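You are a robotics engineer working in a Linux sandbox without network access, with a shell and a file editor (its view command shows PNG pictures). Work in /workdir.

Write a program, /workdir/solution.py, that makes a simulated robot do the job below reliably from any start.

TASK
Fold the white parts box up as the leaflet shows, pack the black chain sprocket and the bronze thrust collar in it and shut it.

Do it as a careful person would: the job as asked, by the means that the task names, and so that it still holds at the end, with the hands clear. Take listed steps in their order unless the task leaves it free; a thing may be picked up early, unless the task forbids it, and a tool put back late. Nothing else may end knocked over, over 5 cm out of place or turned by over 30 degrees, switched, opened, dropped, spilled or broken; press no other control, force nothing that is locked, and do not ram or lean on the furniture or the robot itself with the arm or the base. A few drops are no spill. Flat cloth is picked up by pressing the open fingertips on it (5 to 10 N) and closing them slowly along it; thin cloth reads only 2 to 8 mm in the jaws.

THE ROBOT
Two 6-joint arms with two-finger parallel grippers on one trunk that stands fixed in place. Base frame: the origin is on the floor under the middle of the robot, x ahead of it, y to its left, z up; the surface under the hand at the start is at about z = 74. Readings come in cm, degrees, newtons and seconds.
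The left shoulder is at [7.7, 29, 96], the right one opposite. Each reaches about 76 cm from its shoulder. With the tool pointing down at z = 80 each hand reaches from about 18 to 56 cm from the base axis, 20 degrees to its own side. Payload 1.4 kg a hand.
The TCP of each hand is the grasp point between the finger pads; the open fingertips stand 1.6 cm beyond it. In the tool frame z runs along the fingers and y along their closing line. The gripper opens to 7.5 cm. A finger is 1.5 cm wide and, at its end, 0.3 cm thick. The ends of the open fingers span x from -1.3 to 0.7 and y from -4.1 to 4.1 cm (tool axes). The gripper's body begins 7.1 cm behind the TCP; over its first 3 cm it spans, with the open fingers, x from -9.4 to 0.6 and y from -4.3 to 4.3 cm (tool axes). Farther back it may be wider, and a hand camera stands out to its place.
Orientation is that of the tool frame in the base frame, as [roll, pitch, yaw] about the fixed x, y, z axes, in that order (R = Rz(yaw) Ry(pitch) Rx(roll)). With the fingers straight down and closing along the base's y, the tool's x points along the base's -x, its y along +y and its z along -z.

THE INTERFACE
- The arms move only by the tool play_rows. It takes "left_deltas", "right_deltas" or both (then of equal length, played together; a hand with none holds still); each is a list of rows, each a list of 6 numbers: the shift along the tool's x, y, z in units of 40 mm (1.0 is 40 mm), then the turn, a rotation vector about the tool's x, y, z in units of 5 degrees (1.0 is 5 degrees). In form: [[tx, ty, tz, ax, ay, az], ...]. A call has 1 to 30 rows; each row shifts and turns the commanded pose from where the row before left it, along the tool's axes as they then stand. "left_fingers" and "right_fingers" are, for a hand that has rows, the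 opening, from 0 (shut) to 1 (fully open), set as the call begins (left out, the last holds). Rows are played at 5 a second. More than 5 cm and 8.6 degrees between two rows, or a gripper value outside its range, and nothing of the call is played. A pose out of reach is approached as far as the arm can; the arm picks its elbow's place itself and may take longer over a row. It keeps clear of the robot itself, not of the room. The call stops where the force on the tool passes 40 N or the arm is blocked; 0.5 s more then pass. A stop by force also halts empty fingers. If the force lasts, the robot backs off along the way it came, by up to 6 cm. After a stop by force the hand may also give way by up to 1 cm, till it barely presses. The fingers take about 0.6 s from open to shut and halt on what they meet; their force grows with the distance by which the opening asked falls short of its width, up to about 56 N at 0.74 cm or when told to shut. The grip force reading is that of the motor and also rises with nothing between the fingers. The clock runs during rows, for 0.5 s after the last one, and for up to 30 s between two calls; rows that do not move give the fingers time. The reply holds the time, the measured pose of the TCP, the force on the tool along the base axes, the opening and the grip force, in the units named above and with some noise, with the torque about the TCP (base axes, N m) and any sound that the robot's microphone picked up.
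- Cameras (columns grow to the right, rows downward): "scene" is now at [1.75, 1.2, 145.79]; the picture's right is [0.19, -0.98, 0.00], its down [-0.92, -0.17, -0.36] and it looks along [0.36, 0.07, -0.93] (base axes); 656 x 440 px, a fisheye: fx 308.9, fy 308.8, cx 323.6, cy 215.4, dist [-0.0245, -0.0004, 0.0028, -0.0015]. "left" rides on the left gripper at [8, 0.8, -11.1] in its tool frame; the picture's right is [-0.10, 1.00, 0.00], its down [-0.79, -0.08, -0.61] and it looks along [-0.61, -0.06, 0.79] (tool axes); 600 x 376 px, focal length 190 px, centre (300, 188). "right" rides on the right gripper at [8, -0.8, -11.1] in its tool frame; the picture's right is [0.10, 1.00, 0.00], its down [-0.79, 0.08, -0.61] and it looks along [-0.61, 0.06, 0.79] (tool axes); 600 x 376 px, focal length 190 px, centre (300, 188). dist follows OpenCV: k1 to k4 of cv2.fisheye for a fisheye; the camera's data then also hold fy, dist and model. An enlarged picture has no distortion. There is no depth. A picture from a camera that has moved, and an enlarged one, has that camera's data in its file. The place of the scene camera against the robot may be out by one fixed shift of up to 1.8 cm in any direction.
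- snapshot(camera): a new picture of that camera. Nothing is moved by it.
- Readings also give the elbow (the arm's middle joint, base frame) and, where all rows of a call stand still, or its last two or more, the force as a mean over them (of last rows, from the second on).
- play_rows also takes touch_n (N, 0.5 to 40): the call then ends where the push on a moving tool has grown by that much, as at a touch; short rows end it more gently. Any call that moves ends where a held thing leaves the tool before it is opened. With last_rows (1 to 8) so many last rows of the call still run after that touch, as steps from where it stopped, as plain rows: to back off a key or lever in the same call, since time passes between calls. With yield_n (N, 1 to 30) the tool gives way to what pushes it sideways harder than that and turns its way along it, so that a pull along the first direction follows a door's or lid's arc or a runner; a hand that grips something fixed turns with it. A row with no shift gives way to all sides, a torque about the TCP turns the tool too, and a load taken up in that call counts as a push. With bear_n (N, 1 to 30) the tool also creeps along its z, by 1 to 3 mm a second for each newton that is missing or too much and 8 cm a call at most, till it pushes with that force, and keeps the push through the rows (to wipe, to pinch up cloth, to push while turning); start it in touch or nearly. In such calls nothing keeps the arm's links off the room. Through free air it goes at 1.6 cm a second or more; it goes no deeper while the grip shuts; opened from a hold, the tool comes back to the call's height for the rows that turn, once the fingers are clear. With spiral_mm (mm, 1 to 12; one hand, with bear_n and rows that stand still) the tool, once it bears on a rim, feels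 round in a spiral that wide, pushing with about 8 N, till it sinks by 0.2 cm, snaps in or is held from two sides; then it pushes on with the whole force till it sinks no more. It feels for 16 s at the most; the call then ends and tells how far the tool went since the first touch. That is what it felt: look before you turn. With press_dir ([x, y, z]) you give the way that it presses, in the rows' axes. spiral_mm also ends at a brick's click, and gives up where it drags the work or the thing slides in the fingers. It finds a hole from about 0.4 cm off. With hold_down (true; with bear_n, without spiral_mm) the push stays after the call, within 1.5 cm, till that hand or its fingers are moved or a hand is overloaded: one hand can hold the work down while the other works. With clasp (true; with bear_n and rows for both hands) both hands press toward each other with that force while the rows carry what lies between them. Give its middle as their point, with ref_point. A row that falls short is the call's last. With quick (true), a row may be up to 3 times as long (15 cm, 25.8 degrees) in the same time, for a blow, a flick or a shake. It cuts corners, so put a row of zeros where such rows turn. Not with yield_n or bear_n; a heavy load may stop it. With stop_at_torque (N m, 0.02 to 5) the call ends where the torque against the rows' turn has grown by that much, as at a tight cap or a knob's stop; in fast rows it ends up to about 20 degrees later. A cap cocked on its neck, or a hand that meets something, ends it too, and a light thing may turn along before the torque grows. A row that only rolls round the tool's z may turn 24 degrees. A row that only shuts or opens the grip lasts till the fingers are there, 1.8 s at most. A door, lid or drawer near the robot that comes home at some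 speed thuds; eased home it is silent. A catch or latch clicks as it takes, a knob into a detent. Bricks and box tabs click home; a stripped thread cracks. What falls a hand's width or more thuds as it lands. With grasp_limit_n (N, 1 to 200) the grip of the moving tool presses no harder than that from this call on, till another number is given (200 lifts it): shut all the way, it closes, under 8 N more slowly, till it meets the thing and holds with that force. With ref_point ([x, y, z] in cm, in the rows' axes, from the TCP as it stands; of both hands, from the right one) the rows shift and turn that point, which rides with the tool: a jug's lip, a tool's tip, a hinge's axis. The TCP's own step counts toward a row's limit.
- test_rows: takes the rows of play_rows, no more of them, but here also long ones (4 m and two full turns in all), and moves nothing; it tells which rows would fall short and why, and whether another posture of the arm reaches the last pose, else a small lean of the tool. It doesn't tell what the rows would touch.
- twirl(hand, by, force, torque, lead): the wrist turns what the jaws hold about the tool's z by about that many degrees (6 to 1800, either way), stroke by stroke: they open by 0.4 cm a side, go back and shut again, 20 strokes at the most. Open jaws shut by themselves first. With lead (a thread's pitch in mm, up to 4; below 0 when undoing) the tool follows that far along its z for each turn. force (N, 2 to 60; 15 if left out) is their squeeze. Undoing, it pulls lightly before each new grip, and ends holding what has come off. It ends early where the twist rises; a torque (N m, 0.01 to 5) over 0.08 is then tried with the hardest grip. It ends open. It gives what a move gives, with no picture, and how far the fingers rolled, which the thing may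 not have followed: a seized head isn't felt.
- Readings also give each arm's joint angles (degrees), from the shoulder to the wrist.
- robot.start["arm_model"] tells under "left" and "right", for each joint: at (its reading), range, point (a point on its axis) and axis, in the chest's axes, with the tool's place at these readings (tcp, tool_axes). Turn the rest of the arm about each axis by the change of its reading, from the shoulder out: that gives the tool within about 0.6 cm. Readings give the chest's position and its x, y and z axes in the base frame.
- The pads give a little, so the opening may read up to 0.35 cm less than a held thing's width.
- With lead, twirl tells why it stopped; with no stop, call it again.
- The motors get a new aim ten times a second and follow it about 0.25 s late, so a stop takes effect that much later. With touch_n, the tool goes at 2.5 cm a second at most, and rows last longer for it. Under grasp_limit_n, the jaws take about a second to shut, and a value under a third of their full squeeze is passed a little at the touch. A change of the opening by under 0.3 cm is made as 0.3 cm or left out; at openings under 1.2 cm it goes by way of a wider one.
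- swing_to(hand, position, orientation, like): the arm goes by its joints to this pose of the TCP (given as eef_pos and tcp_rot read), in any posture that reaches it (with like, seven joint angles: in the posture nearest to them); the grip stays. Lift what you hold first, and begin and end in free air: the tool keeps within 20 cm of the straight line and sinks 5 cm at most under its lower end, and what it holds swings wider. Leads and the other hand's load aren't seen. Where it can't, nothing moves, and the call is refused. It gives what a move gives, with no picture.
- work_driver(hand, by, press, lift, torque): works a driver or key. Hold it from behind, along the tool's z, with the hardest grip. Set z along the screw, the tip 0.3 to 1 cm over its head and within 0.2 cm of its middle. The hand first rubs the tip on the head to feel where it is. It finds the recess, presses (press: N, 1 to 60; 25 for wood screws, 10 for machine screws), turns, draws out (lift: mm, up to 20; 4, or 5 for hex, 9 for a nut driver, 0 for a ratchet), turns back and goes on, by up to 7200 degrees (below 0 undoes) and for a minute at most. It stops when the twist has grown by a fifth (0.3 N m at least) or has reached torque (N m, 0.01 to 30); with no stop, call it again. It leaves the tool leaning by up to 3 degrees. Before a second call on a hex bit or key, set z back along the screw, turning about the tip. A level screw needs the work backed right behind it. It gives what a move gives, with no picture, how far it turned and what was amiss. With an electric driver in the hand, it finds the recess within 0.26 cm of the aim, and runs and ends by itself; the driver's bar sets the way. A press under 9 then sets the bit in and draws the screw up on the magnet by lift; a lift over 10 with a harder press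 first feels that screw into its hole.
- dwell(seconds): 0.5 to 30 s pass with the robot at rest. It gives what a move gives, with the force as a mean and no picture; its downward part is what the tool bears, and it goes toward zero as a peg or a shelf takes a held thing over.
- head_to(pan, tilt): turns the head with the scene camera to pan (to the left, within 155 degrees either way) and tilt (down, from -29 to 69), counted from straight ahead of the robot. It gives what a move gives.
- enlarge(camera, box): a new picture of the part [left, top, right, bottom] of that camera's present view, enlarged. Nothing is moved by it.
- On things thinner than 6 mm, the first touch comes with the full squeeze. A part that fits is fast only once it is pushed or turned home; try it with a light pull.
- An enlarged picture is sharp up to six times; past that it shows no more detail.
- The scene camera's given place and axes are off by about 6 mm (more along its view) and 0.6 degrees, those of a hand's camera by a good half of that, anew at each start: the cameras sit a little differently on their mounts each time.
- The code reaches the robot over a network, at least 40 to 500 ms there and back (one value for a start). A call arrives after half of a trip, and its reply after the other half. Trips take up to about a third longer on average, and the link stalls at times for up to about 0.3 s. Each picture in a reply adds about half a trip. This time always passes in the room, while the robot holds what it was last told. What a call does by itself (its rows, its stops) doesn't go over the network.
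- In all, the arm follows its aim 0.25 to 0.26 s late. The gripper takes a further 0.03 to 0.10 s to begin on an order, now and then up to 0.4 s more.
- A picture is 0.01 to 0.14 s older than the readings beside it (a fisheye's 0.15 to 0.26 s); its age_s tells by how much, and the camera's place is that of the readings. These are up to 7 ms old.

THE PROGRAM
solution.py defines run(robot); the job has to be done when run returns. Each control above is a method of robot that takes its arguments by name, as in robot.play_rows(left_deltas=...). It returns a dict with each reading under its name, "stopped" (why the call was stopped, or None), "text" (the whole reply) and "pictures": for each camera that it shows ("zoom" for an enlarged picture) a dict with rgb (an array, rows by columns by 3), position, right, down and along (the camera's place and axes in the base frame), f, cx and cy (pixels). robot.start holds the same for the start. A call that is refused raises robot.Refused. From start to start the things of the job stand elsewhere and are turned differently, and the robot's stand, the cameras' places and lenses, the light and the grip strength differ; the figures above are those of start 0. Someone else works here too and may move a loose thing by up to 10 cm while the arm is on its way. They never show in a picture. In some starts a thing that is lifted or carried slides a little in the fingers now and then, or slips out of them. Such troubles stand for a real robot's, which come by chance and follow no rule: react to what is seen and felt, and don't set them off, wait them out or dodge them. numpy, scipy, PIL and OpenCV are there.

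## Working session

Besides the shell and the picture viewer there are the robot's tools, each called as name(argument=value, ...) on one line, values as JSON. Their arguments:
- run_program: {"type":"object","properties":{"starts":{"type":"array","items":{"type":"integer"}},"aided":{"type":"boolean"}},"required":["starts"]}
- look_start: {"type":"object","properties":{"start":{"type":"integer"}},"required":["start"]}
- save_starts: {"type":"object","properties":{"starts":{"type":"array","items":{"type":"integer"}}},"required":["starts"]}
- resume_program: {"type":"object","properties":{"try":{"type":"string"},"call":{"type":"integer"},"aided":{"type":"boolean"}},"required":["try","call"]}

Start 0 reads:
time_s: 0.0
left_eef_pos: [30.77, 12.64, 97.64]
left_tcp_rot: [-179.1, 0.1, 179.2]
left_force: [-0.9, 0.6, -0.5]
left_moment: [-0.03, 0.03, -0.02]
left_opening: 7.49
left_gripper_force: 0.2
left_joint angles: [30.5, 14.4, 0.0, 89.2, 75.9, 89.2, 29.6]
left_elbow: [13.4, 25.7, 121.6]
right_eef_pos: [31.62, -10.02, 95.05]
right_tcp_rot: [178.8, 0.0, -179.0]
right_force: [-0.8, -0.7, 0.3]
right_moment: [0.03, 0.01, 0.01]
right_opening: 7.49
right_gripper_force: 0.0
right_joint angles: [33.3, 19.2, 0.0, 88.9, 71.3, 89.0, 32.3]
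right_elbow: [14.9, -24.11, 120.91]
chest position: [-0.0, 0.01, 96.0]
chest axes: [[1.0, 0.0, 0.0], [0.0, 1.0, 0.0], [0.0, 0.0, 1.0]]
head pan, tilt: [10.7, 68.8]
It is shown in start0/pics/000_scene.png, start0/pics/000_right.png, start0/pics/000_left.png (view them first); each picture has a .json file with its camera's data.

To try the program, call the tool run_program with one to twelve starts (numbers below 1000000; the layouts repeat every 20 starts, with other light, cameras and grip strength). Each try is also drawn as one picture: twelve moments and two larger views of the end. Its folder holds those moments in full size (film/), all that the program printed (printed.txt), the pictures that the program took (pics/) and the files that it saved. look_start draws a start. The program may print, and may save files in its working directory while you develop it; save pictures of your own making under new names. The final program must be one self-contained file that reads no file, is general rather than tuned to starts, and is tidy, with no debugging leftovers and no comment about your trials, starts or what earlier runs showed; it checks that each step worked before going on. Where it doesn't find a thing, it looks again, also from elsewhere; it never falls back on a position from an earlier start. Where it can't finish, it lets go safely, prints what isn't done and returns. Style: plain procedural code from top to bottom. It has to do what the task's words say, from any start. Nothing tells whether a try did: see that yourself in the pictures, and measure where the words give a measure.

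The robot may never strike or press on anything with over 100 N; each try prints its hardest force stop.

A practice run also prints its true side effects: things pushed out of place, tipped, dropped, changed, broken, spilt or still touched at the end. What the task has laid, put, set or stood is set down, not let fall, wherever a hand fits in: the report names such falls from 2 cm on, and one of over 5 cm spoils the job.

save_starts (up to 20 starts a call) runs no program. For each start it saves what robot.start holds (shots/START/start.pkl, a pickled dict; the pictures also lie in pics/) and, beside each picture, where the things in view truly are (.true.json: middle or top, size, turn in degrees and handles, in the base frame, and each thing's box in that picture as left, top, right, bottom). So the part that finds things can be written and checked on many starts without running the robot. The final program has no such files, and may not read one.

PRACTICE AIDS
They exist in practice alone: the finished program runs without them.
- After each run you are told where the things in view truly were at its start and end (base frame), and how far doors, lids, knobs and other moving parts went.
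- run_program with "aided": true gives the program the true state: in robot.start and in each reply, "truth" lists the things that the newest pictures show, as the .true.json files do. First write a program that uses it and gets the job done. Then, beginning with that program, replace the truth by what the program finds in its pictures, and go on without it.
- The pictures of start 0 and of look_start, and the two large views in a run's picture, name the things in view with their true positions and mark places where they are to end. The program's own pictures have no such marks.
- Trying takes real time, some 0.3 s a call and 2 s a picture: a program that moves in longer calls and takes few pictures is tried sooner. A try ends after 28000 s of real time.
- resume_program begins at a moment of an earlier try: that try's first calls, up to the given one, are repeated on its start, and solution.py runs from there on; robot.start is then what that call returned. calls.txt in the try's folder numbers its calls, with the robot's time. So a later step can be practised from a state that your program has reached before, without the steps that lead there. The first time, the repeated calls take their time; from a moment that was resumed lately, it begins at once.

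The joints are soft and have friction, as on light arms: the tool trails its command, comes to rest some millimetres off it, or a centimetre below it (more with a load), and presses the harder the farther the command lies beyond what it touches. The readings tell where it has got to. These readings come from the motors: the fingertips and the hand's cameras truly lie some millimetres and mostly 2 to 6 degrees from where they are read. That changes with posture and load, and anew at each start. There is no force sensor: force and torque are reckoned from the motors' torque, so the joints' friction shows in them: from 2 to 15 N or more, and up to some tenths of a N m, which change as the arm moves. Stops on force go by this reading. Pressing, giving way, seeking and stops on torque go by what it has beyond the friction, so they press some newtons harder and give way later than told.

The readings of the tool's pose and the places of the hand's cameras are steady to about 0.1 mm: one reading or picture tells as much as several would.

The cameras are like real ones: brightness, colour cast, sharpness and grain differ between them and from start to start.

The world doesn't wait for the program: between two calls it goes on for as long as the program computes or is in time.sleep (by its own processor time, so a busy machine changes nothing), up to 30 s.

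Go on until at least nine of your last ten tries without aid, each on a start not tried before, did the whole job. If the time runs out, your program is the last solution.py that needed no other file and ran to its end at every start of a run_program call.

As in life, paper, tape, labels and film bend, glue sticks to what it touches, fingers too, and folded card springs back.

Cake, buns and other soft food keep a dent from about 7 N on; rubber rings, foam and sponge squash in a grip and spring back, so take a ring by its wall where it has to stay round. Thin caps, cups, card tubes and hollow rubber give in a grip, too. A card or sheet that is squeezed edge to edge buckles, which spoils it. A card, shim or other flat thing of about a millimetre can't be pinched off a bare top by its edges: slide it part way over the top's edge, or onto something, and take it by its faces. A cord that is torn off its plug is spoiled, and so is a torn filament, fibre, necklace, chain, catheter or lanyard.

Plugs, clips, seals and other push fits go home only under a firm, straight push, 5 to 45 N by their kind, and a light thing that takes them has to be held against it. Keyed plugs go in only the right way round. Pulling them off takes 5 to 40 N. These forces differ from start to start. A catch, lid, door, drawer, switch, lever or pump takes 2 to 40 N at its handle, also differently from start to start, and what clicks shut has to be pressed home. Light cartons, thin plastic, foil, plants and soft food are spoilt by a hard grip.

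```bash
cd /workdir; ls -laR . | head -50; cat start0/pics/*.json; nproc; free -g; python3 -V
```

```text
.:
total 16
drwxr-xr-x  4 agent agent 4096 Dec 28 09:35 .
drwxr-xr-x 22 root  root  4096 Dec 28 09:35 ..
drwxr-xr-x  2 agent agent 4096 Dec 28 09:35 pics
drwxr-xr-x  3 agent agent 4096 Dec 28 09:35 start0

./pics:
total 8
drwxr-xr-x 2 agent agent 4096 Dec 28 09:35 .
drwxr-xr-x 4 agent agent 4096 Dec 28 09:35 ..

./start0:
total 12
drwxr-xr-x 3 agent agent 4096 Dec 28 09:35 .
drwxr-xr-x 4 agent agent 4096 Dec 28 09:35 ..
drwxr-xr-x 2 agent agent 4096 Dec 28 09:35 pics

./start0/pics:
total 1092
drwxr-xr-x 2 agent agent   4096 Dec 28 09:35 .
drwxr-xr-x 3 agent agent   4096 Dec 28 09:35 ..
-rw-r--r-- 1 agent agent    196 Jan  1  1970 000_left.json
-rw-r--r-- 1 agent agent 308540 Jan  1  1970 000_left.png
-rw-r--r-- 1 agent agent    197 Jan  1  1970 000_right.json
-rw-r--r-- 1 agent agent 362947 Jan  1  1970 000_right.png
-rw-r--r-- 1 agent agent    270 Jan  1  1970 000_scene.json
-rw-r--r-- 1 agent agent 417963 Jan  1  1970 000_scene.png
{"position": [22.75, 13.7, 108.72], "right": [0.1125, 0.9935, -0.0161], "down": [0.785, -0.0789, 0.6145], "along": [0.6092, -0.0818, -0.7888], "f": 189.6, "cx": 300.0, "cy": 188.0, "age_s": 0.048}{"position": [23.65, -11.24, 106.04], "right": [-0.1149, 0.9932, 0.0202], "down": [0.7851, 0.0783, 0.6144], "along": [0.6086, 0.0864, -0.7887], "f": 189.6, "cx": 300.0, "cy": 188.0, "age_s": 0.044}{"position": [1.75, 1.2, 145.79], "right": [0.1851, -0.9827, 0.0], "down": [-0.9159, -0.1725, -0.3624], "along": [0.3561, 0.0671, -0.932], "f": 308.9, "cx": 323.6, "cy": 215.4, "fy": 308.8, "dist": [-0.0245, -0.0004, 0.0028, -0.0015], "model": "fisheye", "age_s": 0.197}2
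               total        used        free      shared  buff/cache   available
Mem:               3           0           3           0           0           3
Swap:              0           0           0
Python 3.13.15
```

View /workdir/start0/pics/000_scene.png

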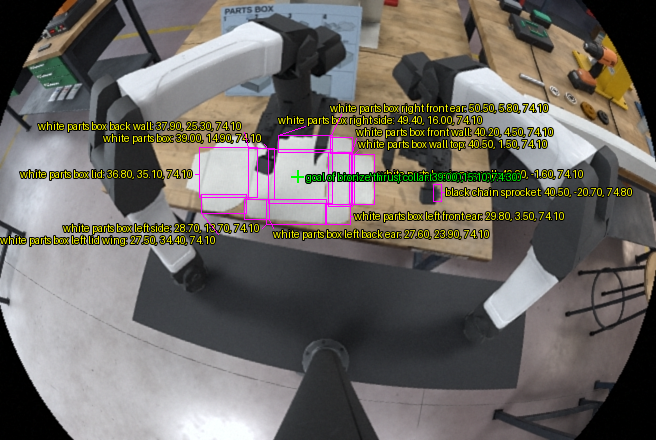

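View /workdir/start0/pics/000_right.png

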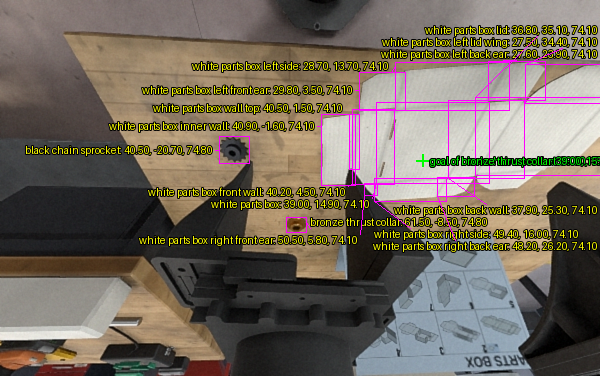

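View /workdir/start0/pics/000_left.png

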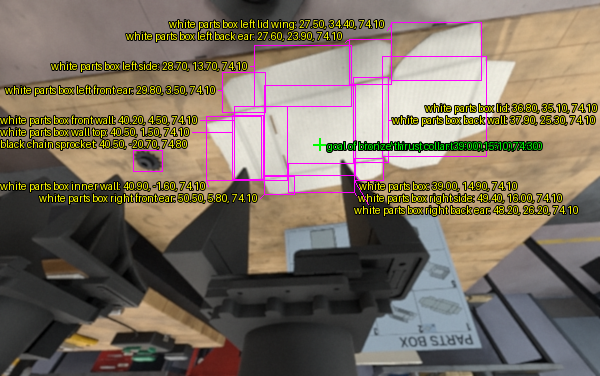

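save_starts(starts=[0,1,2,3,4,5,6,7,8,9,10,11,12,13,14,15,16,17,18,19])

```text
shots/0: start.pkl, pics/000_scene.true.json, pics/000_right.true.json, pics/000_left.true.json
shots/1: start.pkl, pics/000_scene.true.json, pics/000_right.true.json, pics/000_left.true.json
shots/2: start.pkl, pics/000_scene.true.json, pics/000_right.true.json, pics/000_left.true.json
shots/3: start.pkl, pics/000_scene.true.json, pics/000_right.true.json, pics/000_left.true.json
shots/4: start.pkl, pics/000_scene.true.json, pics/000_right.true.json, pics/000_left.true.json
shots/5: start.pkl, pics/000_scene.true.json, pics/000_right.true.json, pics/000_left.true.json
shots/6: start.pkl, pics/000_scene.true.json, pics/000_right.true.json, pics/000_left.true.json
shots/7: start.pkl, pics/000_scene.true.json, pics/000_right.true.json, pics/000_left.true.json
shots/8: start.pkl, pics/000_scene.true.json, pics/000_right.true.json, pics/000_left.true.json
shots/9: start.pkl, pics/000_scene.true.json, pics/000_right.true.json, pics/000_left.true.json
shots/10: start.pkl, pics/000_scene.true.json, pics/000_right.true.json, pics/000_left.true.json
shots/11: start.pkl, pics/000_scene.true.json, pics/000_right.true.json, pics/000_left.true.json
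shots/12: start.pkl, pics/000_scene.true.json, pics/000_right.true.json, pics/000_left.true.json
shots/13: start.pkl, pics/000_scene.true.json, pics/000_right.true.json, pics/000_left.true.json
shots/14: start.pkl, pics/000_scene.true.json, pics/000_right.true.json, pics/000_left.true.json
shots/15: start.pkl, pics/000_scene.true.json, pics/000_right.true.json, pics/000_left.true.json
shots/16: start.pkl, pics/000_scene.true.json, pics/000_right.true.json, pics/000_left.true.json
shots/17: start.pkl, pics/000_scene.true.json, pics/000_right.true.json, pics/000_left.true.json
shots/18: start.pkl, pics/000_scene.true.json, pics/000_right.true.json, pics/000_left.true.json
shots/19: start.pkl, pics/000_scene.true.json, pics/000_right.true.json, pics/000_left.true.json
```

```bash
cd /workdir; ls shots/0 shots/0/pics; cat shots/0/pics/000_scene.true.json; echo; python3 -c "
import pickle
d=pickle.load(open('shots/0/start.pkl','rb'))
for k,v in d.items():
    if k=='pictures':
        for c,p in v.items(): print(c,{a:(b.shape if hasattr(b,'shape') else b) for a,b in p.items()})
    else: print(k,':',v)
"; pip list 2>/dev/null
```

```text
shots/0:
pics
start.pkl

shots/0/pics:
000_left.json
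000_left.png
000_left.true.json
000_right.json
000_right.png
000_right.true.json
000_scene.json
000_scene.png
000_scene.true.json
{"time_s": 0.0, "things": [{"name": "white parts box", "centre": [39.0, 14.9, 74.1], "size": [15.3, 15.3, 0.3], "yaw": 6.0, "tilt": 0, "foot_top_z": [74.0, 74.3], "box": [268, 149, 332, 203]}, {"name": "black chain sprocket", "centre": [40.5, -20.7, 74.8], "size": [5.4, 5.4, 1.6], "yaw": -58.0, "tilt": 0, "foot_top_z": [74.0, 75.6], "box": [433, 184, 441, 201]}, {"name": "white parts box inside", "top": [39.0, 15.1, 74.3], "size": [12.6, 11.6], "yaw": 6.0}, {"name": "bronze thrust collar", "centre": [61.5, -8.5, 74.8], "size": [5.2, 5.2, 1.6], "yaw": -108.0, "tilt": 0, "foot_top_z": [74.0, 75.6]}, {"name": "white parts box left side", "centre": [28.7, 13.7, 74.1], "moves": "turns", "axis": [-0.11, 0.99, 0.0], "pivot": [31.4, 14.0, 74.1], "now": -0.0, "shut_open": [90.0, 0.0], "box": [266, 199, 326, 224]}, {"name": "white parts box inner wall", "centre": [40.9, -1.6, 74.1], "handles": [[41.1, -3.5, 74.1]], "moves": "turns", "axis": [-0.99, -0.11, 0.0], "pivot": [40.6, 1.1, 74.1], "now": -0.0, "shut_open": [90.0, 0.0], "box": [351, 154, 374, 204]}, {"name": "white parts box left front ear", "centre": [29.8, 3.5, 74.1], "handles": [[31.2, 1.4, 74.1]], "moves": "turns", "axis": [-0.99, -0.11, 0.0], "pivot": [29.4, 6.5, 74.1], "now": -0.0, "shut_open": [90.0, 0.0], "box": [325, 204, 350, 224]}, {"name": "white parts box wall top", "centre": [40.5, 1.5, 74.1], "moves": "turns", "axis": [-0.99, -0.11, 0.0], "pivot": [40.5, 1.8, 74.1], "now": -0.0, "shut_open": [90.0, 0.0], "box": [349, 154, 354, 204]}, {"name": "white parts box left back ear", "centre": [27.6, 23.9, 74.1], "handles": [[28.4, 26.3, 74.1]], "moves": "turns", "axis": [0.99, 0.11, 0.0],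 "pivot": [27.8, 21.0, 74.1], "now": 0.0, "shut_open": [90.0, 0.0], "box": [244, 199, 269, 219]}, {"name": "white parts box front wall", "centre": [40.2, 4.5, 74.1], "moves": "turns", "axis": [-0.99, -0.11, 0.0], "pivot": [39.9, 7.3, 74.1], "now": -0.0, "shut_open": [90.0, 0.0], "box": [328, 152, 352, 206]}, {"name": "white parts box back wall", "centre": [37.9, 25.3, 74.1], "moves": "turns", "axis": [0.99, 0.11, 0.0], "pivot": [38.2, 22.5, 74.1], "now": -0.0, "shut_open": [90.0, 0.0], "box": [248, 148, 274, 199]}, {"name": "white parts box right side", "centre": [49.4, 16.0, 74.1], "moves": "turns", "axis": [0.11, -0.99, 0.0], "pivot": [46.6, 15.7, 74.1], "now": -0.0, "shut_open": [90.0, 0.0], "box": [278, 135, 332, 152]}, {"name": "white parts box right front ear", "centre": [50.5, 5.8, 74.1], "handles": [[50.3, 3.6, 74.1]], "moves": "turns", "axis": [-0.99, -0.11, 0.0], "pivot": [50.3, 8.8, 74.1], "now": -0.0, "shut_open": [90.0, 0.0], "box": [330, 137, 352, 153]}, {"name": "white parts box left lid wing", "centre": [27.5, 34.4, 74.1], "handles": [[25.6, 35.5, 74.1]], "moves": "turns", "axis": [-0.11, 0.99, 0.0], "pivot": [29.6, 34.3, 74.1], "now": 0.0, "shut_open": [90.0, 0.0], "box": [201, 194, 246, 213]}, {"name": "white parts box right back ear", "centre": [48.2, 26.2, 74.1], "handles": [[47.6, 28.4, 74.1]], "moves": "turns", "axis": [0.99, 0.11, 0.0], "pivot": [48.6, 23.3, 74.1], "now": 0.0, "shut_open": [90.0, 0.0]}, {"name": "white parts box lid", "centre": [36.8, 35.1, 74.1], "moves": "turns", "axis": [0.99, 0.11, 0.0], "pivot": [37.6, 28.0, 74.1], "now": 0.0, "shut_open": [90.0, 0.0], "box": [199, 147, 257, 197]}]}
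stopped : None
text : time_s: 0.0
left_eef_pos: [30.77, 12.64, 97.64]
left_tcp_rot: [-179.1, 0.1, 179.2]
left_force: [-0.9, 0.6, -0.5]
left_moment: [-0.03, 0.03, -0.02]
left_opening: 7.49
left_gripper_force: 0.2
left_joint angles: [30.5, 14.4, 0.0, 89.2, 75.9, 89.2, 29.6]
left_elbow: [13.4, 25.7, 121.6]
right_eef_pos: [31.62, -10.02, 95.05]
right_tcp_rot: [178.8, 0.0, -179.0]
right_force: [-0.8, -0.7, 0.3]
right_moment: [0.03, 0.01, 0.01]
right_opening: 7.49
right_gripper_force: 0.0
right_joint angles: [33.3, 19.2, 0.0, 88.9, 71.3, 89.0, 32.3]
right_elbow: [14.9, -24.11, 120.91]
chest position: [-0.0, 0.01, 96.0]
chest axes: [[1.0, 0.0, 0.0], [0.0, 1.0, 0.0], [0.0, 0.0, 1.0]]
head pan, tilt: [10.7, 68.8]
time_s : 0.0
left_eef_pos : [30.77, 12.64, 97.64]
left_tcp_rot : [-179.1, 0.1, 179.2]
left_force : [-0.9, 0.6, -0.5]
left_moment : [-0.03, 0.03, -0.02]
left_opening : 7.49
left_gripper_force : 0.2
left_joint angles : [30.5, 14.4, 0.0, 89.2, 75.9, 89.2, 29.6]
left_elbow : [13.4, 25.7, 121.6]
right_eef_pos : [31.62, -10.02, 95.05]
right_tcp_rot : [178.8, 0.0, -179.0]
right_force : [-0.8, -0.7, 0.3]
right_moment : [0.03, 0.01, 0.01]
right_opening : 7.49
right_gripper_force : 0.0
right_joint angles : [33.3, 19.2, 0.0, 88.9, 71.3, 89.0, 32.3]
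right_elbow : [14.9, -24.11, 120.91]
chest position : [-0.0, 0.01, 96.0]
chest axes : [[1.0, 0.0, 0.0], [0.0, 1.0, 0.0], [0.0, 0.0, 1.0]]
head pan, tilt : [10.7, 68.8]
scene {'position': (3,), 'right': (3,), 'down': (3,), 'along': (3,), 'f': 308.9, 'cx': 323.6, 'cy': 215.4, 'fy': 308.8, 'dist': (4,), 'model': 'fisheye', 'age_s': 0.197, 'rgb': (440, 656, 3)}
right {'position': (3,), 'right': (3,), 'down': (3,), 'along': (3,), 'f': 189.6, 'cx': 300.0, 'cy': 188.0, 'age_s': 0.044, 'rgb': (376, 600, 3)}
left {'position': (3,), 'right': (3,), 'down': (3,), 'along': (3,), 'f': 189.6, 'cx': 300.0, 'cy': 188.0, 'age_s': 0.048, 'rgb': (376, 600, 3)}
arm_model : {'left': {'at': [30.48, 14.36, 0.0, 89.19, 75.95, 89.25, 29.65], 'range': [[-148.0, 173.0], [-88.0, 118.0], [0.0, 0.0], [2.0, 175.0], [-88.0, 88.0], [2.0, 178.0], [-118.0, 118.0]], 'point': [[6.0, 30.0, -4.09], [7.72, 28.98, 0.0], [7.72, 28.98, 0.0], [13.36, 25.66, 25.58], [35.1, 12.87, 25.67], [38.57, 10.83, 18.31], [35.16, 12.78, 14.74]], 'axis': [[0.0, 0.0, -1.0], [0.5072, 0.8618, 0.0], [0.0, 0.0, 0.0], [0.5072, 0.8618, 0.0], [0.5072, 0.8618, 0.0], [0.8618, -0.5072, 0.0089], [-0.001, 0.0158, 0.9999]], 'slides': [False, False, False, False, False, False, False], 'tcp': [30.78, 12.64, 1.64], 'tool_axes': [[-0.9999, 0.0145, -0.0012], [0.0146, 0.9998, -0.0158], [0.001, -0.0158, -0.9999]]}, 'right': {'at': [33.3, 19.15, 0.0, 88.86, 71.31, 89.01, 32.26], 'range': [[-148.0, 173.0], [-88.0, 118.0], [0.0, 0.0], [2.0, 175.0], [-88.0, 88.0], [2.0, 178.0], [-118.0, 118.0]], 'point': [[6.0, -30.0, -4.09], [7.67, -28.9, 0.0], [7.67, -28.9, 0.0], [14.91, -24.15, 24.94], [35.93, -10.34, 23.07], [39.31, -8.12, 15.72], [36.01, -10.22, 12.14]], 'axis': [[0.0, 0.0, 1.0], [-0.549, 0.8358, 0.0], [0.0, 0.0, 0.0], [-0.549, 0.8358, 0.0], [-0.549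, 0.8358, 0.0], [-0.8358, -0.5489, -0.0119], [0.0005, 0.0209, -0.9998]], 'slides': [False, False, False, False, False, False, False], 'tcp': [31.62, -10.02, -0.96], 'tool_axes': [[-0.9998, -0.0181, -0.0009], [-0.0181, 0.9996, 0.0209], [0.0005, 0.0209, -0.9998]]}}
```

```bash
cd /workdir; mkdir -p tmp; python3 -c "
import cv2,numpy as np
for k in range(2):
    ims=[cv2.imread(f'shots/{i}/pics/000_scene.png')[0:300,80:580] for i in range(k*10,k*10+10)]
    ims+= [ims[0]*0]*2
    cv2.imwrite(f'tmp/m{k}.png',np.vstack([np.hstack(ims[r*3:r*3+3]) for r in range(4)]))
"
```

```text
(no output)
```

View /workdir/tmp/m0.png

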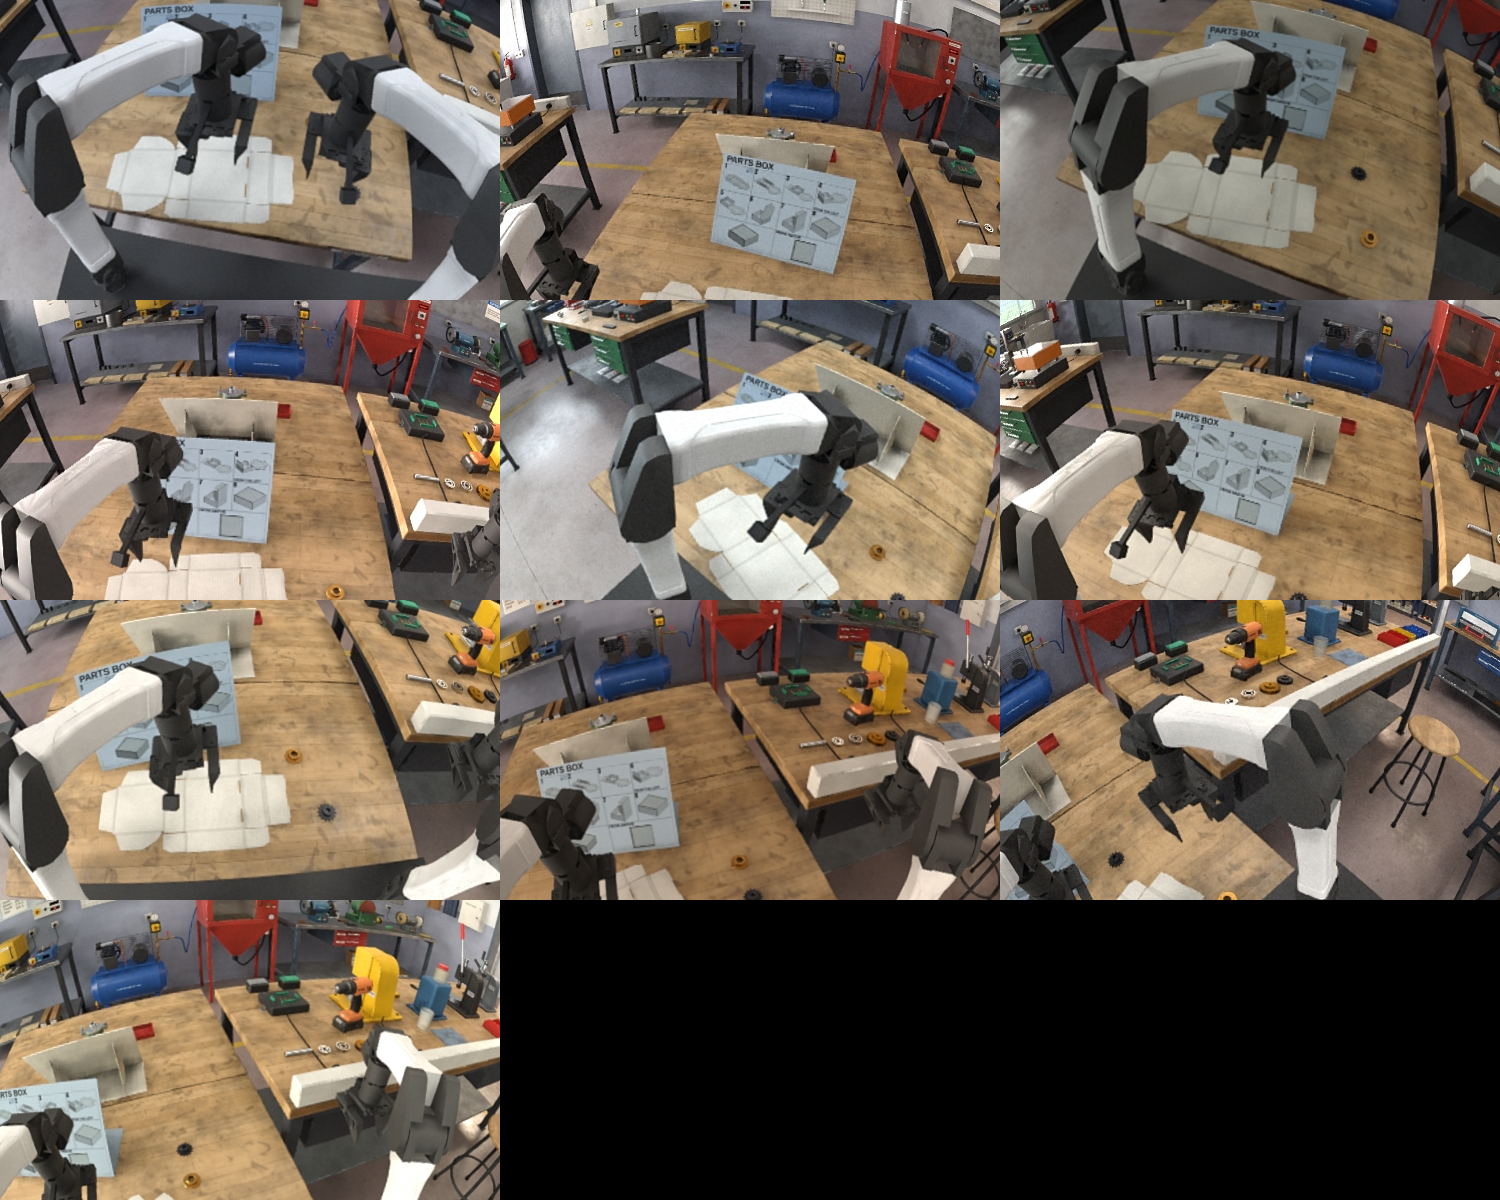

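View /workdir/tmp/m1.png

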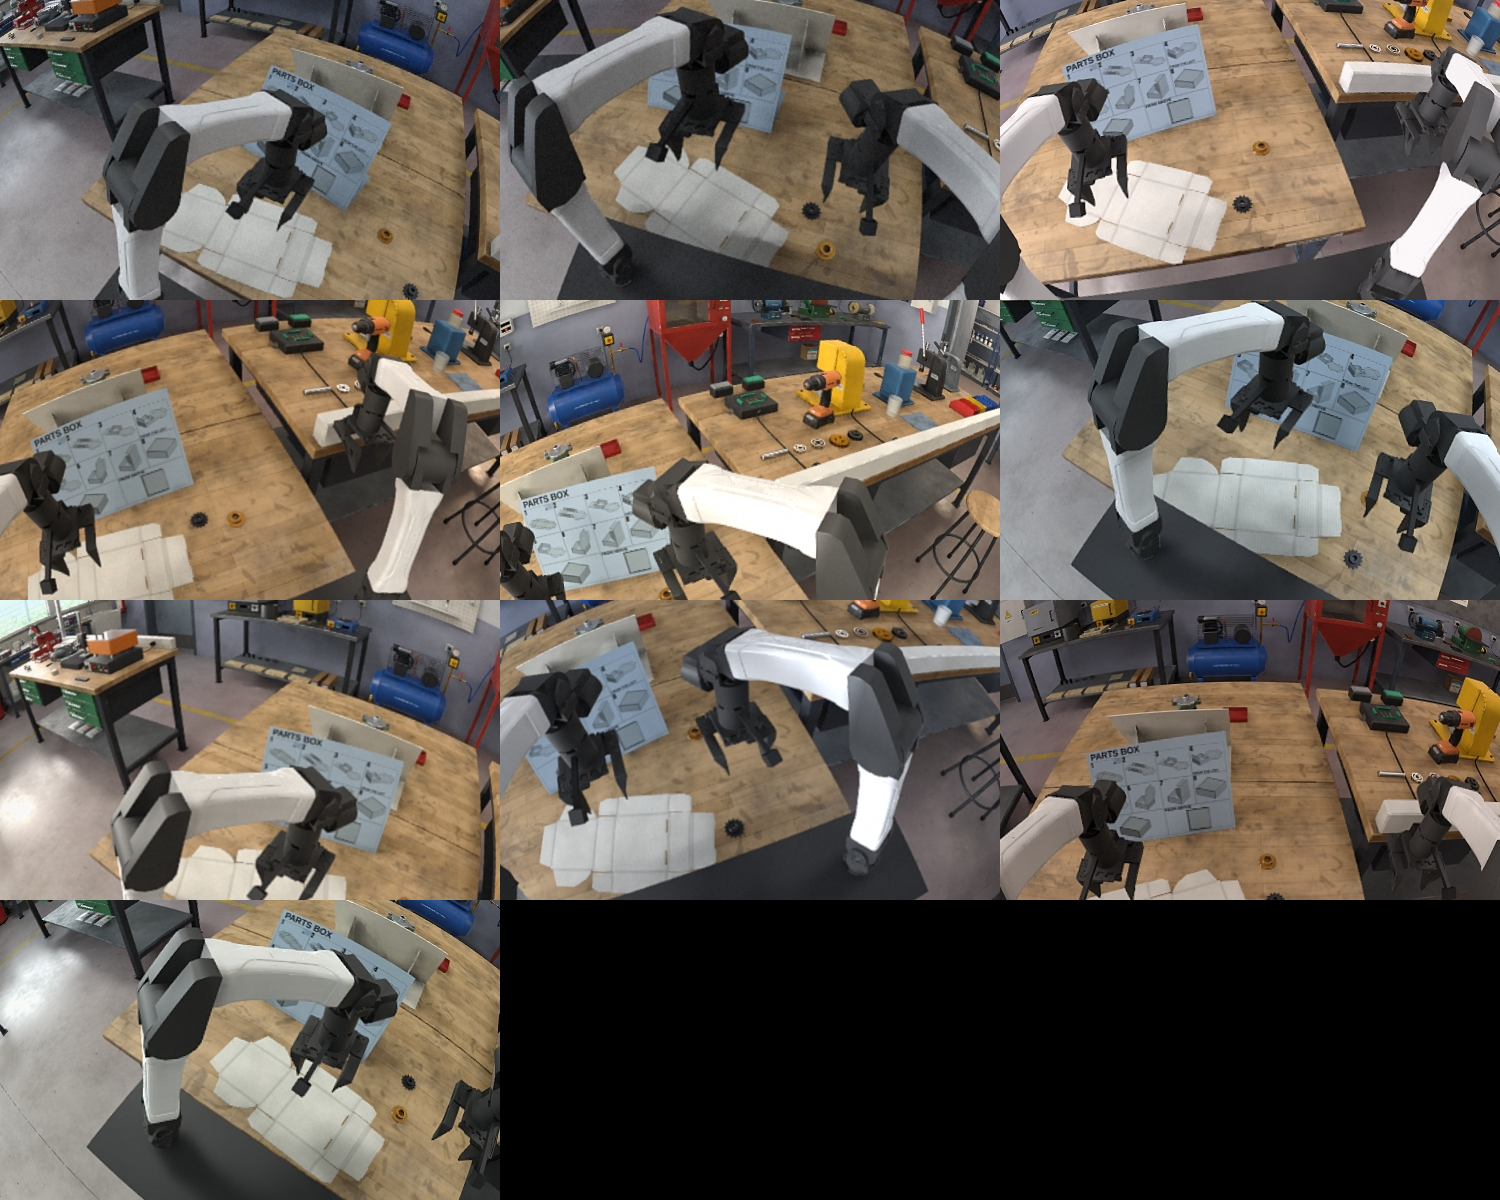

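```bash
cd /workdir; python3 -c "
import json,pickle
for i in range(20):
    T={}
    for c in ['scene','left','right']:
        for t in json.load(open(f'shots/{i}/pics/000_{c}.true.json'))['things']: T[t['name']]=t
    d=pickle.load(open(f'shots/{i}/start.pkl','rb'))
    g=lambda n:(T[n].get('centre'),T[n].get('size'),T[n].get('yaw')) if n in T else None
    print(i,g('white parts box'),g('black chain sprocket'),g('bronze thrust collar'),'|',d['left_eef_pos'],d['right_eef_pos'],d['head pan, tilt'], [n for n in T if 'white parts' not in n and 'black chain' not in n and 'bronze thrust' not in n])
"
cat > solution.py <<'E'
import numpy as np
def run(robot):
    r = robot.head_to(pan=10, tilt=38)
    print(r['text'])
    r = robot.snapshot(camera='scene')
    print(r['text'])
    r = robot.enlarge(camera='scene', box=[260,130,480,290])
    print(r['text'])
    print(r['truth'])
    print([m for m in dir(robot) if not m.startswith('_')])
E
```

```text
0 ([39.0, 14.9, 74.1], [15.3, 15.3, 0.3], 6.0) ([40.5, -20.7, 74.8], [5.4, 5.4, 1.6], -58.0) ([61.5, -8.5, 74.8], [5.2, 5.2, 1.6], -108.0) | [30.77, 12.64, 97.64] [31.62, -10.02, 95.05] [10.7, 68.8] []
1 ([43.1, 10.2, 74.1], [15.3, 15.3, 0.3], 0.0) ([53.2, -16.7, 74.8], [5.4, 5.4, 1.6], -79.0) ([38.2, -13.8, 74.8], [5.2, 5.2, 1.6], 54.0) | [25.92, 46.05, 97.33] [32.95, -52.6, 95.37] [10.7, 42.2] []
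2 ([40.1, 18.2, 74.1], [15.3, 15.3, 0.3], 12.0) ([61.0, -10.1, 74.8], [5.4, 5.4, 1.6], -148.0) ([41.4, -17.6, 74.8], [5.2, 5.2, 1.6], 171.0) | [35.91, 16.91, 94.98] [26.93, -45.36, 101.08] [22.6, 64.6] []
3 ([38.8, 12.5, 74.1], [15.3, 15.3, 0.3], 9.0) ([24.8, -1.0, 74.8], [5.4, 5.4, 1.6], -110.0) ([42.0, -20.7, 74.8], [5.2, 5.2, 1.6], -63.0) | [33.22, 21.46, 99.23] [34.68, -49.86, 95.05] [6.5, 49.3] []
4 ([31.2, 20.8, 74.1], [15.3, 15.3, 0.3], -15.0) ([46.9, -11.2, 74.8], [5.4, 5.4, 1.6], -50.0) ([56.2, 1.5, 74.8], [5.2, 5.2, 1.6], -129.0) | [28.47, 17.96, 100.98] [36.52, -47.27, 95.08] [41.0, 54.9] []
5 ([38.7, 28.8, 74.1], [15.3, 15.3, 0.3], 0.0) ([41.0, 1.5, 74.8], [5.4, 5.4, 1.6], -163.0) ([30.7, -0.3, 74.8], [5.2, 5.2, 1.6], 179.0) | [30.99, 30.58, 99.35] [30.64, -37.51, 94.95] [21.5, 50.2] []
6 ([39.1, 4.6, 74.1], [15.3, 15.3, 0.3], 0.0) ([34.1, -24.8, 74.8], [5.4, 5.4, 1.6], -45.0) ([52.1, -18.4, 74.8], [5.2, 5.2, 1.6], 160.0) | [32.26, 7.66, 95.17] [23.92, -48.94, 100.64] [-4.5, 66.6] []
7 ([43.4, 20.4, 74.1], [15.3, 15.3, 0.3], 14.0) ([38.4, -17.7, 74.8], [5.4, 5.4, 1.6], -134.0) ([50.3, -17.9, 74.8], [5.2, 5.2, 1.6], -113.0) | [29.35, 15.87, 100.71] [33.29, -51.33, 95.32] [-19.2, 48.7] []
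8 ([30.0, 4.0, 74.1], [15.3, 15.3, 0.3], 19.0) ([55.1, -3.4, 74.8], [5.4, 5.4, 1.6], -4.0) ([24.6, -20.1, 74.8], [5.2, 5.2, 1.6], 82.0) | [31.78, 9.81, 95.05] [33.7, -20.58, 98.26] [-42.0, 54.0] []
9 ([32.4, 17.6, 74.1], [15.3, 15.3, 0.3], 30.0) ([61.4, -4.3, 74.8], [5.4, 5.4, 1.6], 59.0) ([49.8, -3.9, 74.8], [5.2, 5.2, 1.6], 116.0) | [33.23, 21.52, 95.0] [35.53, -48.02, 95.44] [-18.6, 47.7] []
10 ([40.4, 20.8, 74.1], [15.3, 15.3, 0.3], 7.0) ([46.7, -24.2, 74.8], [5.4, 5.4, 1.6], 79.0) ([60.4, -11.3, 74.8], [5.2, 5.2, 1.6], -62.0) | [35.27, 18.25, 95.06] [35.07, -49.26, 95.09] [30.0, 56.2] []
11 ([28.4, 18.3, 74.1], [15.3, 15.3, 0.3], -17.0) ([36.8, -6.4, 74.8], [5.4, 5.4, 1.6], 119.0) ([27.3, -12.2, 74.8], [5.2, 5.2, 1.6], -147.0) | [28.19, 17.82, 100.27] [30.69, -11.4, 95.25] [17.1, 67.4] []
12 ([40.9, 16.2, 74.1], [15.3, 15.3, 0.3], -27.0) ([37.1, -7.8, 74.8], [5.4, 5.4, 1.6], 108.0) ([54.0, -16.6, 74.8], [5.2, 5.2, 1.6], -32.0) | [34.13, 20.57, 94.9] [33.66, -51.3, 95.14] [-10.7, 65.2] []
13 ([39.6, 19.6, 74.1], [15.3, 15.3, 0.3], -4.0) ([48.2, -5.5, 74.8], [5.4, 5.4, 1.6], -56.0) ([44.9, -15.3, 74.8], [5.2, 5.2, 1.6], 146.0) | [33.5, 21.52, 94.93] [36.3, -47.09, 95.19] [-20.4, 58.4] []
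14 ([32.9, 12.2, 74.1], [15.3, 15.3, 0.3], -37.0) ([24.3, -14.6, 74.8], [5.4, 5.4, 1.6], -173.0) ([48.2, -5.2, 74.8], [5.2, 5.2, 1.6], 149.0) | [37.05, 21.03, 95.16] [30.98, -11.83, 98.0] [-28.0, 47.4] []
15 ([31.9, 14.1, 74.1], [15.3, 15.3, 0.3], 25.0) ([29.7, -11.8, 74.8], [5.4, 5.4, 1.6], -180.0) ([47.4, -9.5, 74.8], [5.2, 5.2, 1.6], 122.0) | [34.65, 19.25, 97.19] [31.84, -9.97, 94.98] [31.1, 68.8] []
16 ([41.6, 17.3, 74.1], [15.3, 15.3, 0.3], 23.0) ([39.6, -10.8, 74.8], [5.4, 5.4, 1.6], 36.0) ([55.8, -18.2, 74.8], [5.2, 5.2, 1.6], 134.0) | [30.92, 12.58, 95.13] [33.16, -51.67, 95.27] [32.5, 48.4] []
17 ([30.7, 15.1, 74.1], [15.3, 15.3, 0.3], -17.0) ([26.0, -8.8, 74.8], [5.4, 5.4, 1.6], 90.0) ([57.7, -8.1, 74.8], [5.2, 5.2, 1.6], 108.0) | [30.43, 13.33, 99.71] [30.74, -12.62, 95.15] [-20.6, 68.8] []
18 ([28.8, 29.9, 74.1], [15.3, 15.3, 0.3], -160.0) ([38.2, -8.7, 74.8], [5.4, 5.4, 1.6], 78.0) ([50.9, -7.2, 74.8], [5.2, 5.2, 1.6], -3.0) | [29.35, 26.82, 94.96] [30.69, -37.06, 94.68] [-0.8, 50.1] []
19 ([33.8, 5.4, 74.1], [15.3, 15.3, 0.3], -4.0) ([60.6, -13.6, 74.8], [5.4, 5.4, 1.6], 154.0) ([48.9, -15.0, 74.8], [5.2, 5.2, 1.6], 38.0) | [31.65, 10.01, 95.3] [33.33, -21.54, 99.48] [35.7, 68.8] []
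```

run_program(starts=[1], aided=true)

```text
start 1: the program ran to its end; ended at 2 s after 3 calls; force stops 0; side effects: none; picture: runs/002_start1/film.png
truly, at the start (base frame, cm): white parts box middle [43.1, 10.2, 74.1], turned 0.0 degrees; black chain sprocket middle [53.2, -16.7, 74.8], turned -79.0 degrees; white parts box inside top [43.1, 10.4, 74.3], turned 0.0 degrees; bronze thrust collar middle [38.2, -13.8, 74.8], turned 54.0 degrees; white parts box left lid wing middle [33.9, 30.9, 74.1], turned to 0.0 degrees (shut 90.0, open 0.0); white parts box lid flap middle [43.3, 40.0, 74.1], turned to 0.0 degrees (shut 90.0, open 0.0); white parts box lid middle [43.2, 30.5, 74.1], turned to 0.0 degrees (shut 90.0, open 0.0); white parts box left back ear middle [32.8, 20.5, 74.1], turned to 0.0 degrees (shut 90.0, open 0.0); white parts box back wall middle [43.2, 20.6, 74.1], turned to -0.0 degrees (shut 90.0, open 0.0); white parts box right lid wing middle [52.5, 30.8, 74.1], turned to 0.0 degrees (shut 90.0, open 0.0); white parts box left side middle [32.7, 10.3, 74.1], turned to -0.0 degrees (shut 90.0, open 0.0); white parts box right back ear middle [53.6, 20.4, 74.1], turned to 0.0 degrees (shut 90.0, open 0.0)
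truly, at the end (base frame, cm): white parts box middle [43.1, 10.2, 74.1], turned 0.0 degrees; black chain sprocket middle [53.2, -16.7, 74.8], turned -79.0 degrees; white parts box inside top [43.1, 10.4, 74.3], turned 0.0 degrees; bronze thrust collar middle [38.2, -13.8, 74.8], turned 54.0 degrees; white parts box left lid wing middle [33.9, 30.9, 74.1], turned to 0.0 degrees (shut 90.0, open 0.0); white parts box lid flap middle [43.3, 40.0, 74.1], turned to 0.0 degrees (shut 90.0, open 0.0); white parts box lid middle [43.2, 30.5, 74.1], turned to 0.0 degrees (shut 90.0, open 0.0); white parts box left back ear middle [32.8, 20.5, 74.1], turned to 0.0 degrees (shut 90.0, open 0.0); white parts box back wall middle [43.2, 20.6, 74.1], turned to -0.0 degrees (shut 90.0, open 0.0); white parts box right lid wing middle [52.5, 30.8, 74.1], turned to 0.0 degrees (shut 90.0, open 0.0); white parts box left side middle [32.7, 10.3, 74.1], turned to -0.0 degrees (shut 90.0, open 0.0); white parts box right back ear middle [53.6, 20.4, 74.1], turned to 0.0 degrees (shut 90.0, open 0.0)
truly, parts that move: white parts box left lid wing turns from 90 (shut) to 0 (open) degrees: 0 at the start, 0 to 0 on the way, 0 at the end; white parts box lid flap turns from 90 (shut) to 0 (open) degrees: 0 at the start, 0 to 0 on the way, 0 at the end; white parts box lid turns from 90 (shut) to 0 (open) degrees: 0 at the start, 0 to 0 on the way, 0 at the end; white parts box left back ear turns from 90 (shut) to 0 (open) degrees: 0 at the start, 0 to 0 on the way, 0 at the end; white parts box back wall turns from 90 (shut) to 0 (open) degrees: -0 at the start, -0 to -0 on the way, -0 at the end; white parts box right lid wing turns from 90 (shut) to 0 (open) degrees: 0 at the start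, 0 to 0 on the way, 0 at the end; white parts box left side turns from 90 (shut) to 0 (open) degrees: -0 at the start, -0 to -0 on the way, -0 at the end; white parts box right back ear turns from 90 (shut) to 0 (open) degrees: 0 at the start, 0 to 0 on the way, 0 at the end
 [-0.04, -0.03, 0.02]
right_opening: 7.5
right_gripper_force: 0.1
right_joint angles: [-35.7, 24.1, 0.0, 81.1, 73.1, 90.4, -34.7]
right_elbow: [16.39, -37.51, 120.09]
chest position: [-0.01, 0.01, 96.0]
chest axes: [[1.0, 0.0, 0.0], [0.0, 1.0, 0.0], [0.0, 0.0, 1.0]]
head pan, tilt: [10.1, 38.0]
taken
2.68 times; it has an f, cx and cy of its own
[{'name': 'white parts box', 'centre': [43.1, 10.2, 74.1], 'size': [15.3, 15.3, 0.3], 'yaw': 0.0, 'tilt': 0, 'foot_top_z': [74.0, 74.3]}, {'name': 'black chain sprocket', 'centre': [53.2, -16.7, 74.8], 'size': [5.4, 5.4, 1.6], 'yaw': -79.0, 'tilt': 0, 'foot_top_z': [74.0, 75.6]}, {'name': 'white parts box inside', 'top': [43.1, 10.4, 74.3], 'size': [12.6, 11.6], 'yaw': 0.0}, {'name': 'bronze thrust collar', 'centre': [38.2, -13.8, 74.8], 'size': [5.2, 5.2, 1.6], 'yaw': 54.0, 'tilt': 0, 'foot_top_z': [74.0, 75.6]}, {'name': 'white parts box left lid wing', 'centre': [33.9, 30.9, 74.1], 'handles': [[32.1, 32.2, 74.1]], 'moves': 'turns', 'axis': [0.0, 1.0, 0.0], 'pivot': [36.0, 30.6, 74.1], 'now': 0.0, 'shut_open': [90.0, 0.0]}, {'name': 'white parts box lid flap', 'centre': [43.3, 40.0, 74.1], 'handles': [[43.3, 41.6, 74.1]], 'moves': 'turns', 'axis': [1.0, 0.0, 0.0], 'pivot': [43.3, 37.7, 74.1], 'now': 0.0, 'shut_open': [90.0, 0.0]}, {'name': 'white parts box lid', 'centre': [43.2, 30.5, 74.1], 'moves': 'turns', 'axis': [1.0, 0.0, 0.0], 'pivot': [43.2, 23.4, 74.1], 'now': 0.0, 'shut_open': [90.0, 0.0]}, {'name': 'white parts box left back ear', 'centre': [32.8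, 20.5, 74.1], 'handles': [[33.9, 22.8, 74.1]], 'moves': 'turns', 'axis': [1.0, 0.0, 0.0], 'pivot': [32.7, 17.6, 74.1], 'now': 0.0, 'shut_open': [90.0, 0.0]}, {'name': 'white parts box back wall', 'centre': [43.2, 20.6, 74.1], 'moves': 'turns', 'axis': [1.0, 0.0, 0.0], 'pivot': [43.2, 17.9, 74.1], 'now': -0.0, 'shut_open': [90.0, 0.0]}, {'name': 'white parts box right lid wing', 'centre': [52.5, 30.8, 74.1], 'handles': [[54.3, 32.1, 74.1]], 'moves': 'turns', 'axis': [0.0, -1.0, 0.0], 'pivot': [50.4, 30.5, 74.1], 'now': 0.0, 'shut_open': [90.0, 0.0]}, {'name': 'white parts box left side', 'centre': [32.7, 10.3, 74.1], 'moves': 'turns', 'axis': [0.0, 1.0, 0.0], 'pivot': [35.5, 10.2, 74.1], 'now': -0.0, 'shut_open': [90.0, 0.0]}, {'name': 'white parts box right back ear', 'centre': [53.6, 20.4, 74.1], 'handles': [[53.2, 22.7, 74.1]], 'moves': 'turns', 'axis': [1.0, 0.0, 0.0], 'pivot': [53.6, 17.5, 74.1], 'now': 0.0, 'shut_open': [90.0, 0.0]}]
['Refused', 'start']
```

```bash
cd /workdir; ls -R runs; cat runs/002_start1/calls.txt; cat runs/002_start1/printed.txt | head -30
```

```text
runs:
002_start1

runs/002_start1:
calls.txt
film
film.png
pics
printed.txt
solution.py

runs/002_start1/film:
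00_0s.png
01_0s.png
02_0s.png
03_1s.png
04_1s.png
05_1s.png
06_1s.png
07_1s.png
08_1s.png
09_2s.png
10_2s.png
11_2s.png

runs/002_start1/pics:
000_left.json
000_left.png
000_right.json
000_right.png
000_scene.json
000_scene.png
002_scene.json
002_scene.png
003_zoom.json
003_zoom.png
1 1.2 s head_to
2 1.3 s snapshot
3 1.5 s enlarge
time_s: 1.2
left_eef_pos: [25.92, 46.04, 97.33]
left_tcp_rot: [-179.4, -1.7, -179.3]
left_force: [0.7, 0.2, -0.5]
left_moment: [0.04, -0.01, 0.0]
left_opening: 7.5
left_gripper_force: 0.1
left_joint angles: [-33.3, 5.8, 0.0, 100.3, 75.6, 90.4, -32.5]
left_elbow: [9.89, 32.61, 122.29]
right_eef_pos: [32.95, -52.6, 95.37]
right_tcp_rot: [-178.7, 1.2, 179.1]
right_force: [0.4, 0.2, 0.6]
right_moment: [-0.04, -0.03, 0.02]
right_opening: 7.5
right_gripper_force: 0.1
right_joint angles: [-35.7, 24.1, 0.0, 81.1, 73.1, 90.4, -34.7]
right_elbow: [16.39, -37.51, 120.09]
chest position: [-0.01, 0.01, 96.0]
chest axes: [[1.0, 0.0, 0.0], [0.0, 1.0, 0.0], [0.0, 0.0, 1.0]]
head pan, tilt: [10.1, 38.0]
taken
2.68 times; it has an f, cx and cy of its own
[{'name': 'white parts box', 'centre': [43.1, 10.2, 74.1], 'size': [15.3, 15.3, 0.3], 'yaw': 0.0, 'tilt': 0, 'foot_top_z': [74.0, 74.3]}, {'name': 'black chain sprocket', 'centre': [53.2, -16.7, 74.8], 'size': [5.4, 5.4, 1.6], 'yaw': -79.0, 'tilt': 0, 'foot_top_z': [74.0, 75.6]}, {'name': 'white parts box inside', 'top': [43.1, 10.4, 74.3], 'size': [12.6, 11.6], 'yaw': 0.0}, {'name': 'bronze thrust collar', 'centre': [38.2, -13.8, 74.8], 'size': [5.2, 5.2, 1.6], 'yaw': 54.0, 'tilt': 0, 'foot_top_z': [74.0, 75.6]}, {'name': 'white parts box left lid wing', 'centre': [33.9, 30.9, 74.1], 'handles': [[32.1, 32.2, 74.1]], 'moves': 'turns', 'axis': [0.0, 1.0, 0.0], 'pivot': [36.0, 30.6, 74.1], 'now': 0.0, 'shut_open':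 [90.0, 0.0]}, {'name': 'white parts box lid flap', 'centre': [43.3, 40.0, 74.1], 'handles': [[43.3, 41.6, 74.1]], 'moves': 'turns', 'axis': [1.0, 0.0, 0.0], 'pivot': [43.3, 37.7, 74.1], 'now': 0.0, 'shut_open': [90.0, 0.0]}, {'name': 'white parts box lid', 'centre': [43.2, 30.5, 74.1], 'moves': 'turns', 'axis': [1.0, 0.0, 0.0], 'pivot': [43.2, 23.4, 74.1], 'now': 0.0, 'shut_open': [90.0, 0.0]}, {'name': 'white parts box left back ear', 'centre': [32.8, 20.5, 74.1], 'handles': [[33.9, 22.8, 74.1]], 'moves': 'turns', 'axis': [1.0, 0.0, 0.0], 'pivot': [32.7, 17.6, 74.1], 'now': 0.0, 'shut_open': [90.0, 0.0]}, {'name': 'white parts box back wall', 'centre': [43.2, 20.6, 74.1], 'moves': 'turns', 'axis': [1.0, 0.0, 0.0], 'pivot': [43.2, 17.9, 74.1], 'now': -0.0, 'shut_open': [90.0, 0.0]}, {'name': 'white parts box right lid wing', 'centre': [52.5, 30.8, 74.1], 'handles': [[54.3, 32.1, 74.1]], 'moves': 'turns', 'axis': [0.0, -1.0, 0.0], 'pivot': [50.4, 30.5, 74.1], 'now': 0.0, 'shut_open': [90.0, 0.0]}, {'name': 'white parts box left side', 'centre': [32.7, 10.3, 74.1], 'moves': 'turns', 'axis': [0.0, 1.0, 0.0], 'pivot': [35.5, 10.2, 74.1], 'now': -0.0, 'shut_open': [90.0, 0.0]}, {'name': 'white parts box right back ear', 'centre': [53.6, 20.4, 74.1], 'handles': [[53.2, 22.7, 74.1]], 'moves': 'turns', 'axis': [1.0, 0.0, 0.0], 'pivot': [53.6, 17.5, 74.1], 'now': 0.0, 'shut_open': [90.0, 0.0]}]
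['Refused', 'start']
```

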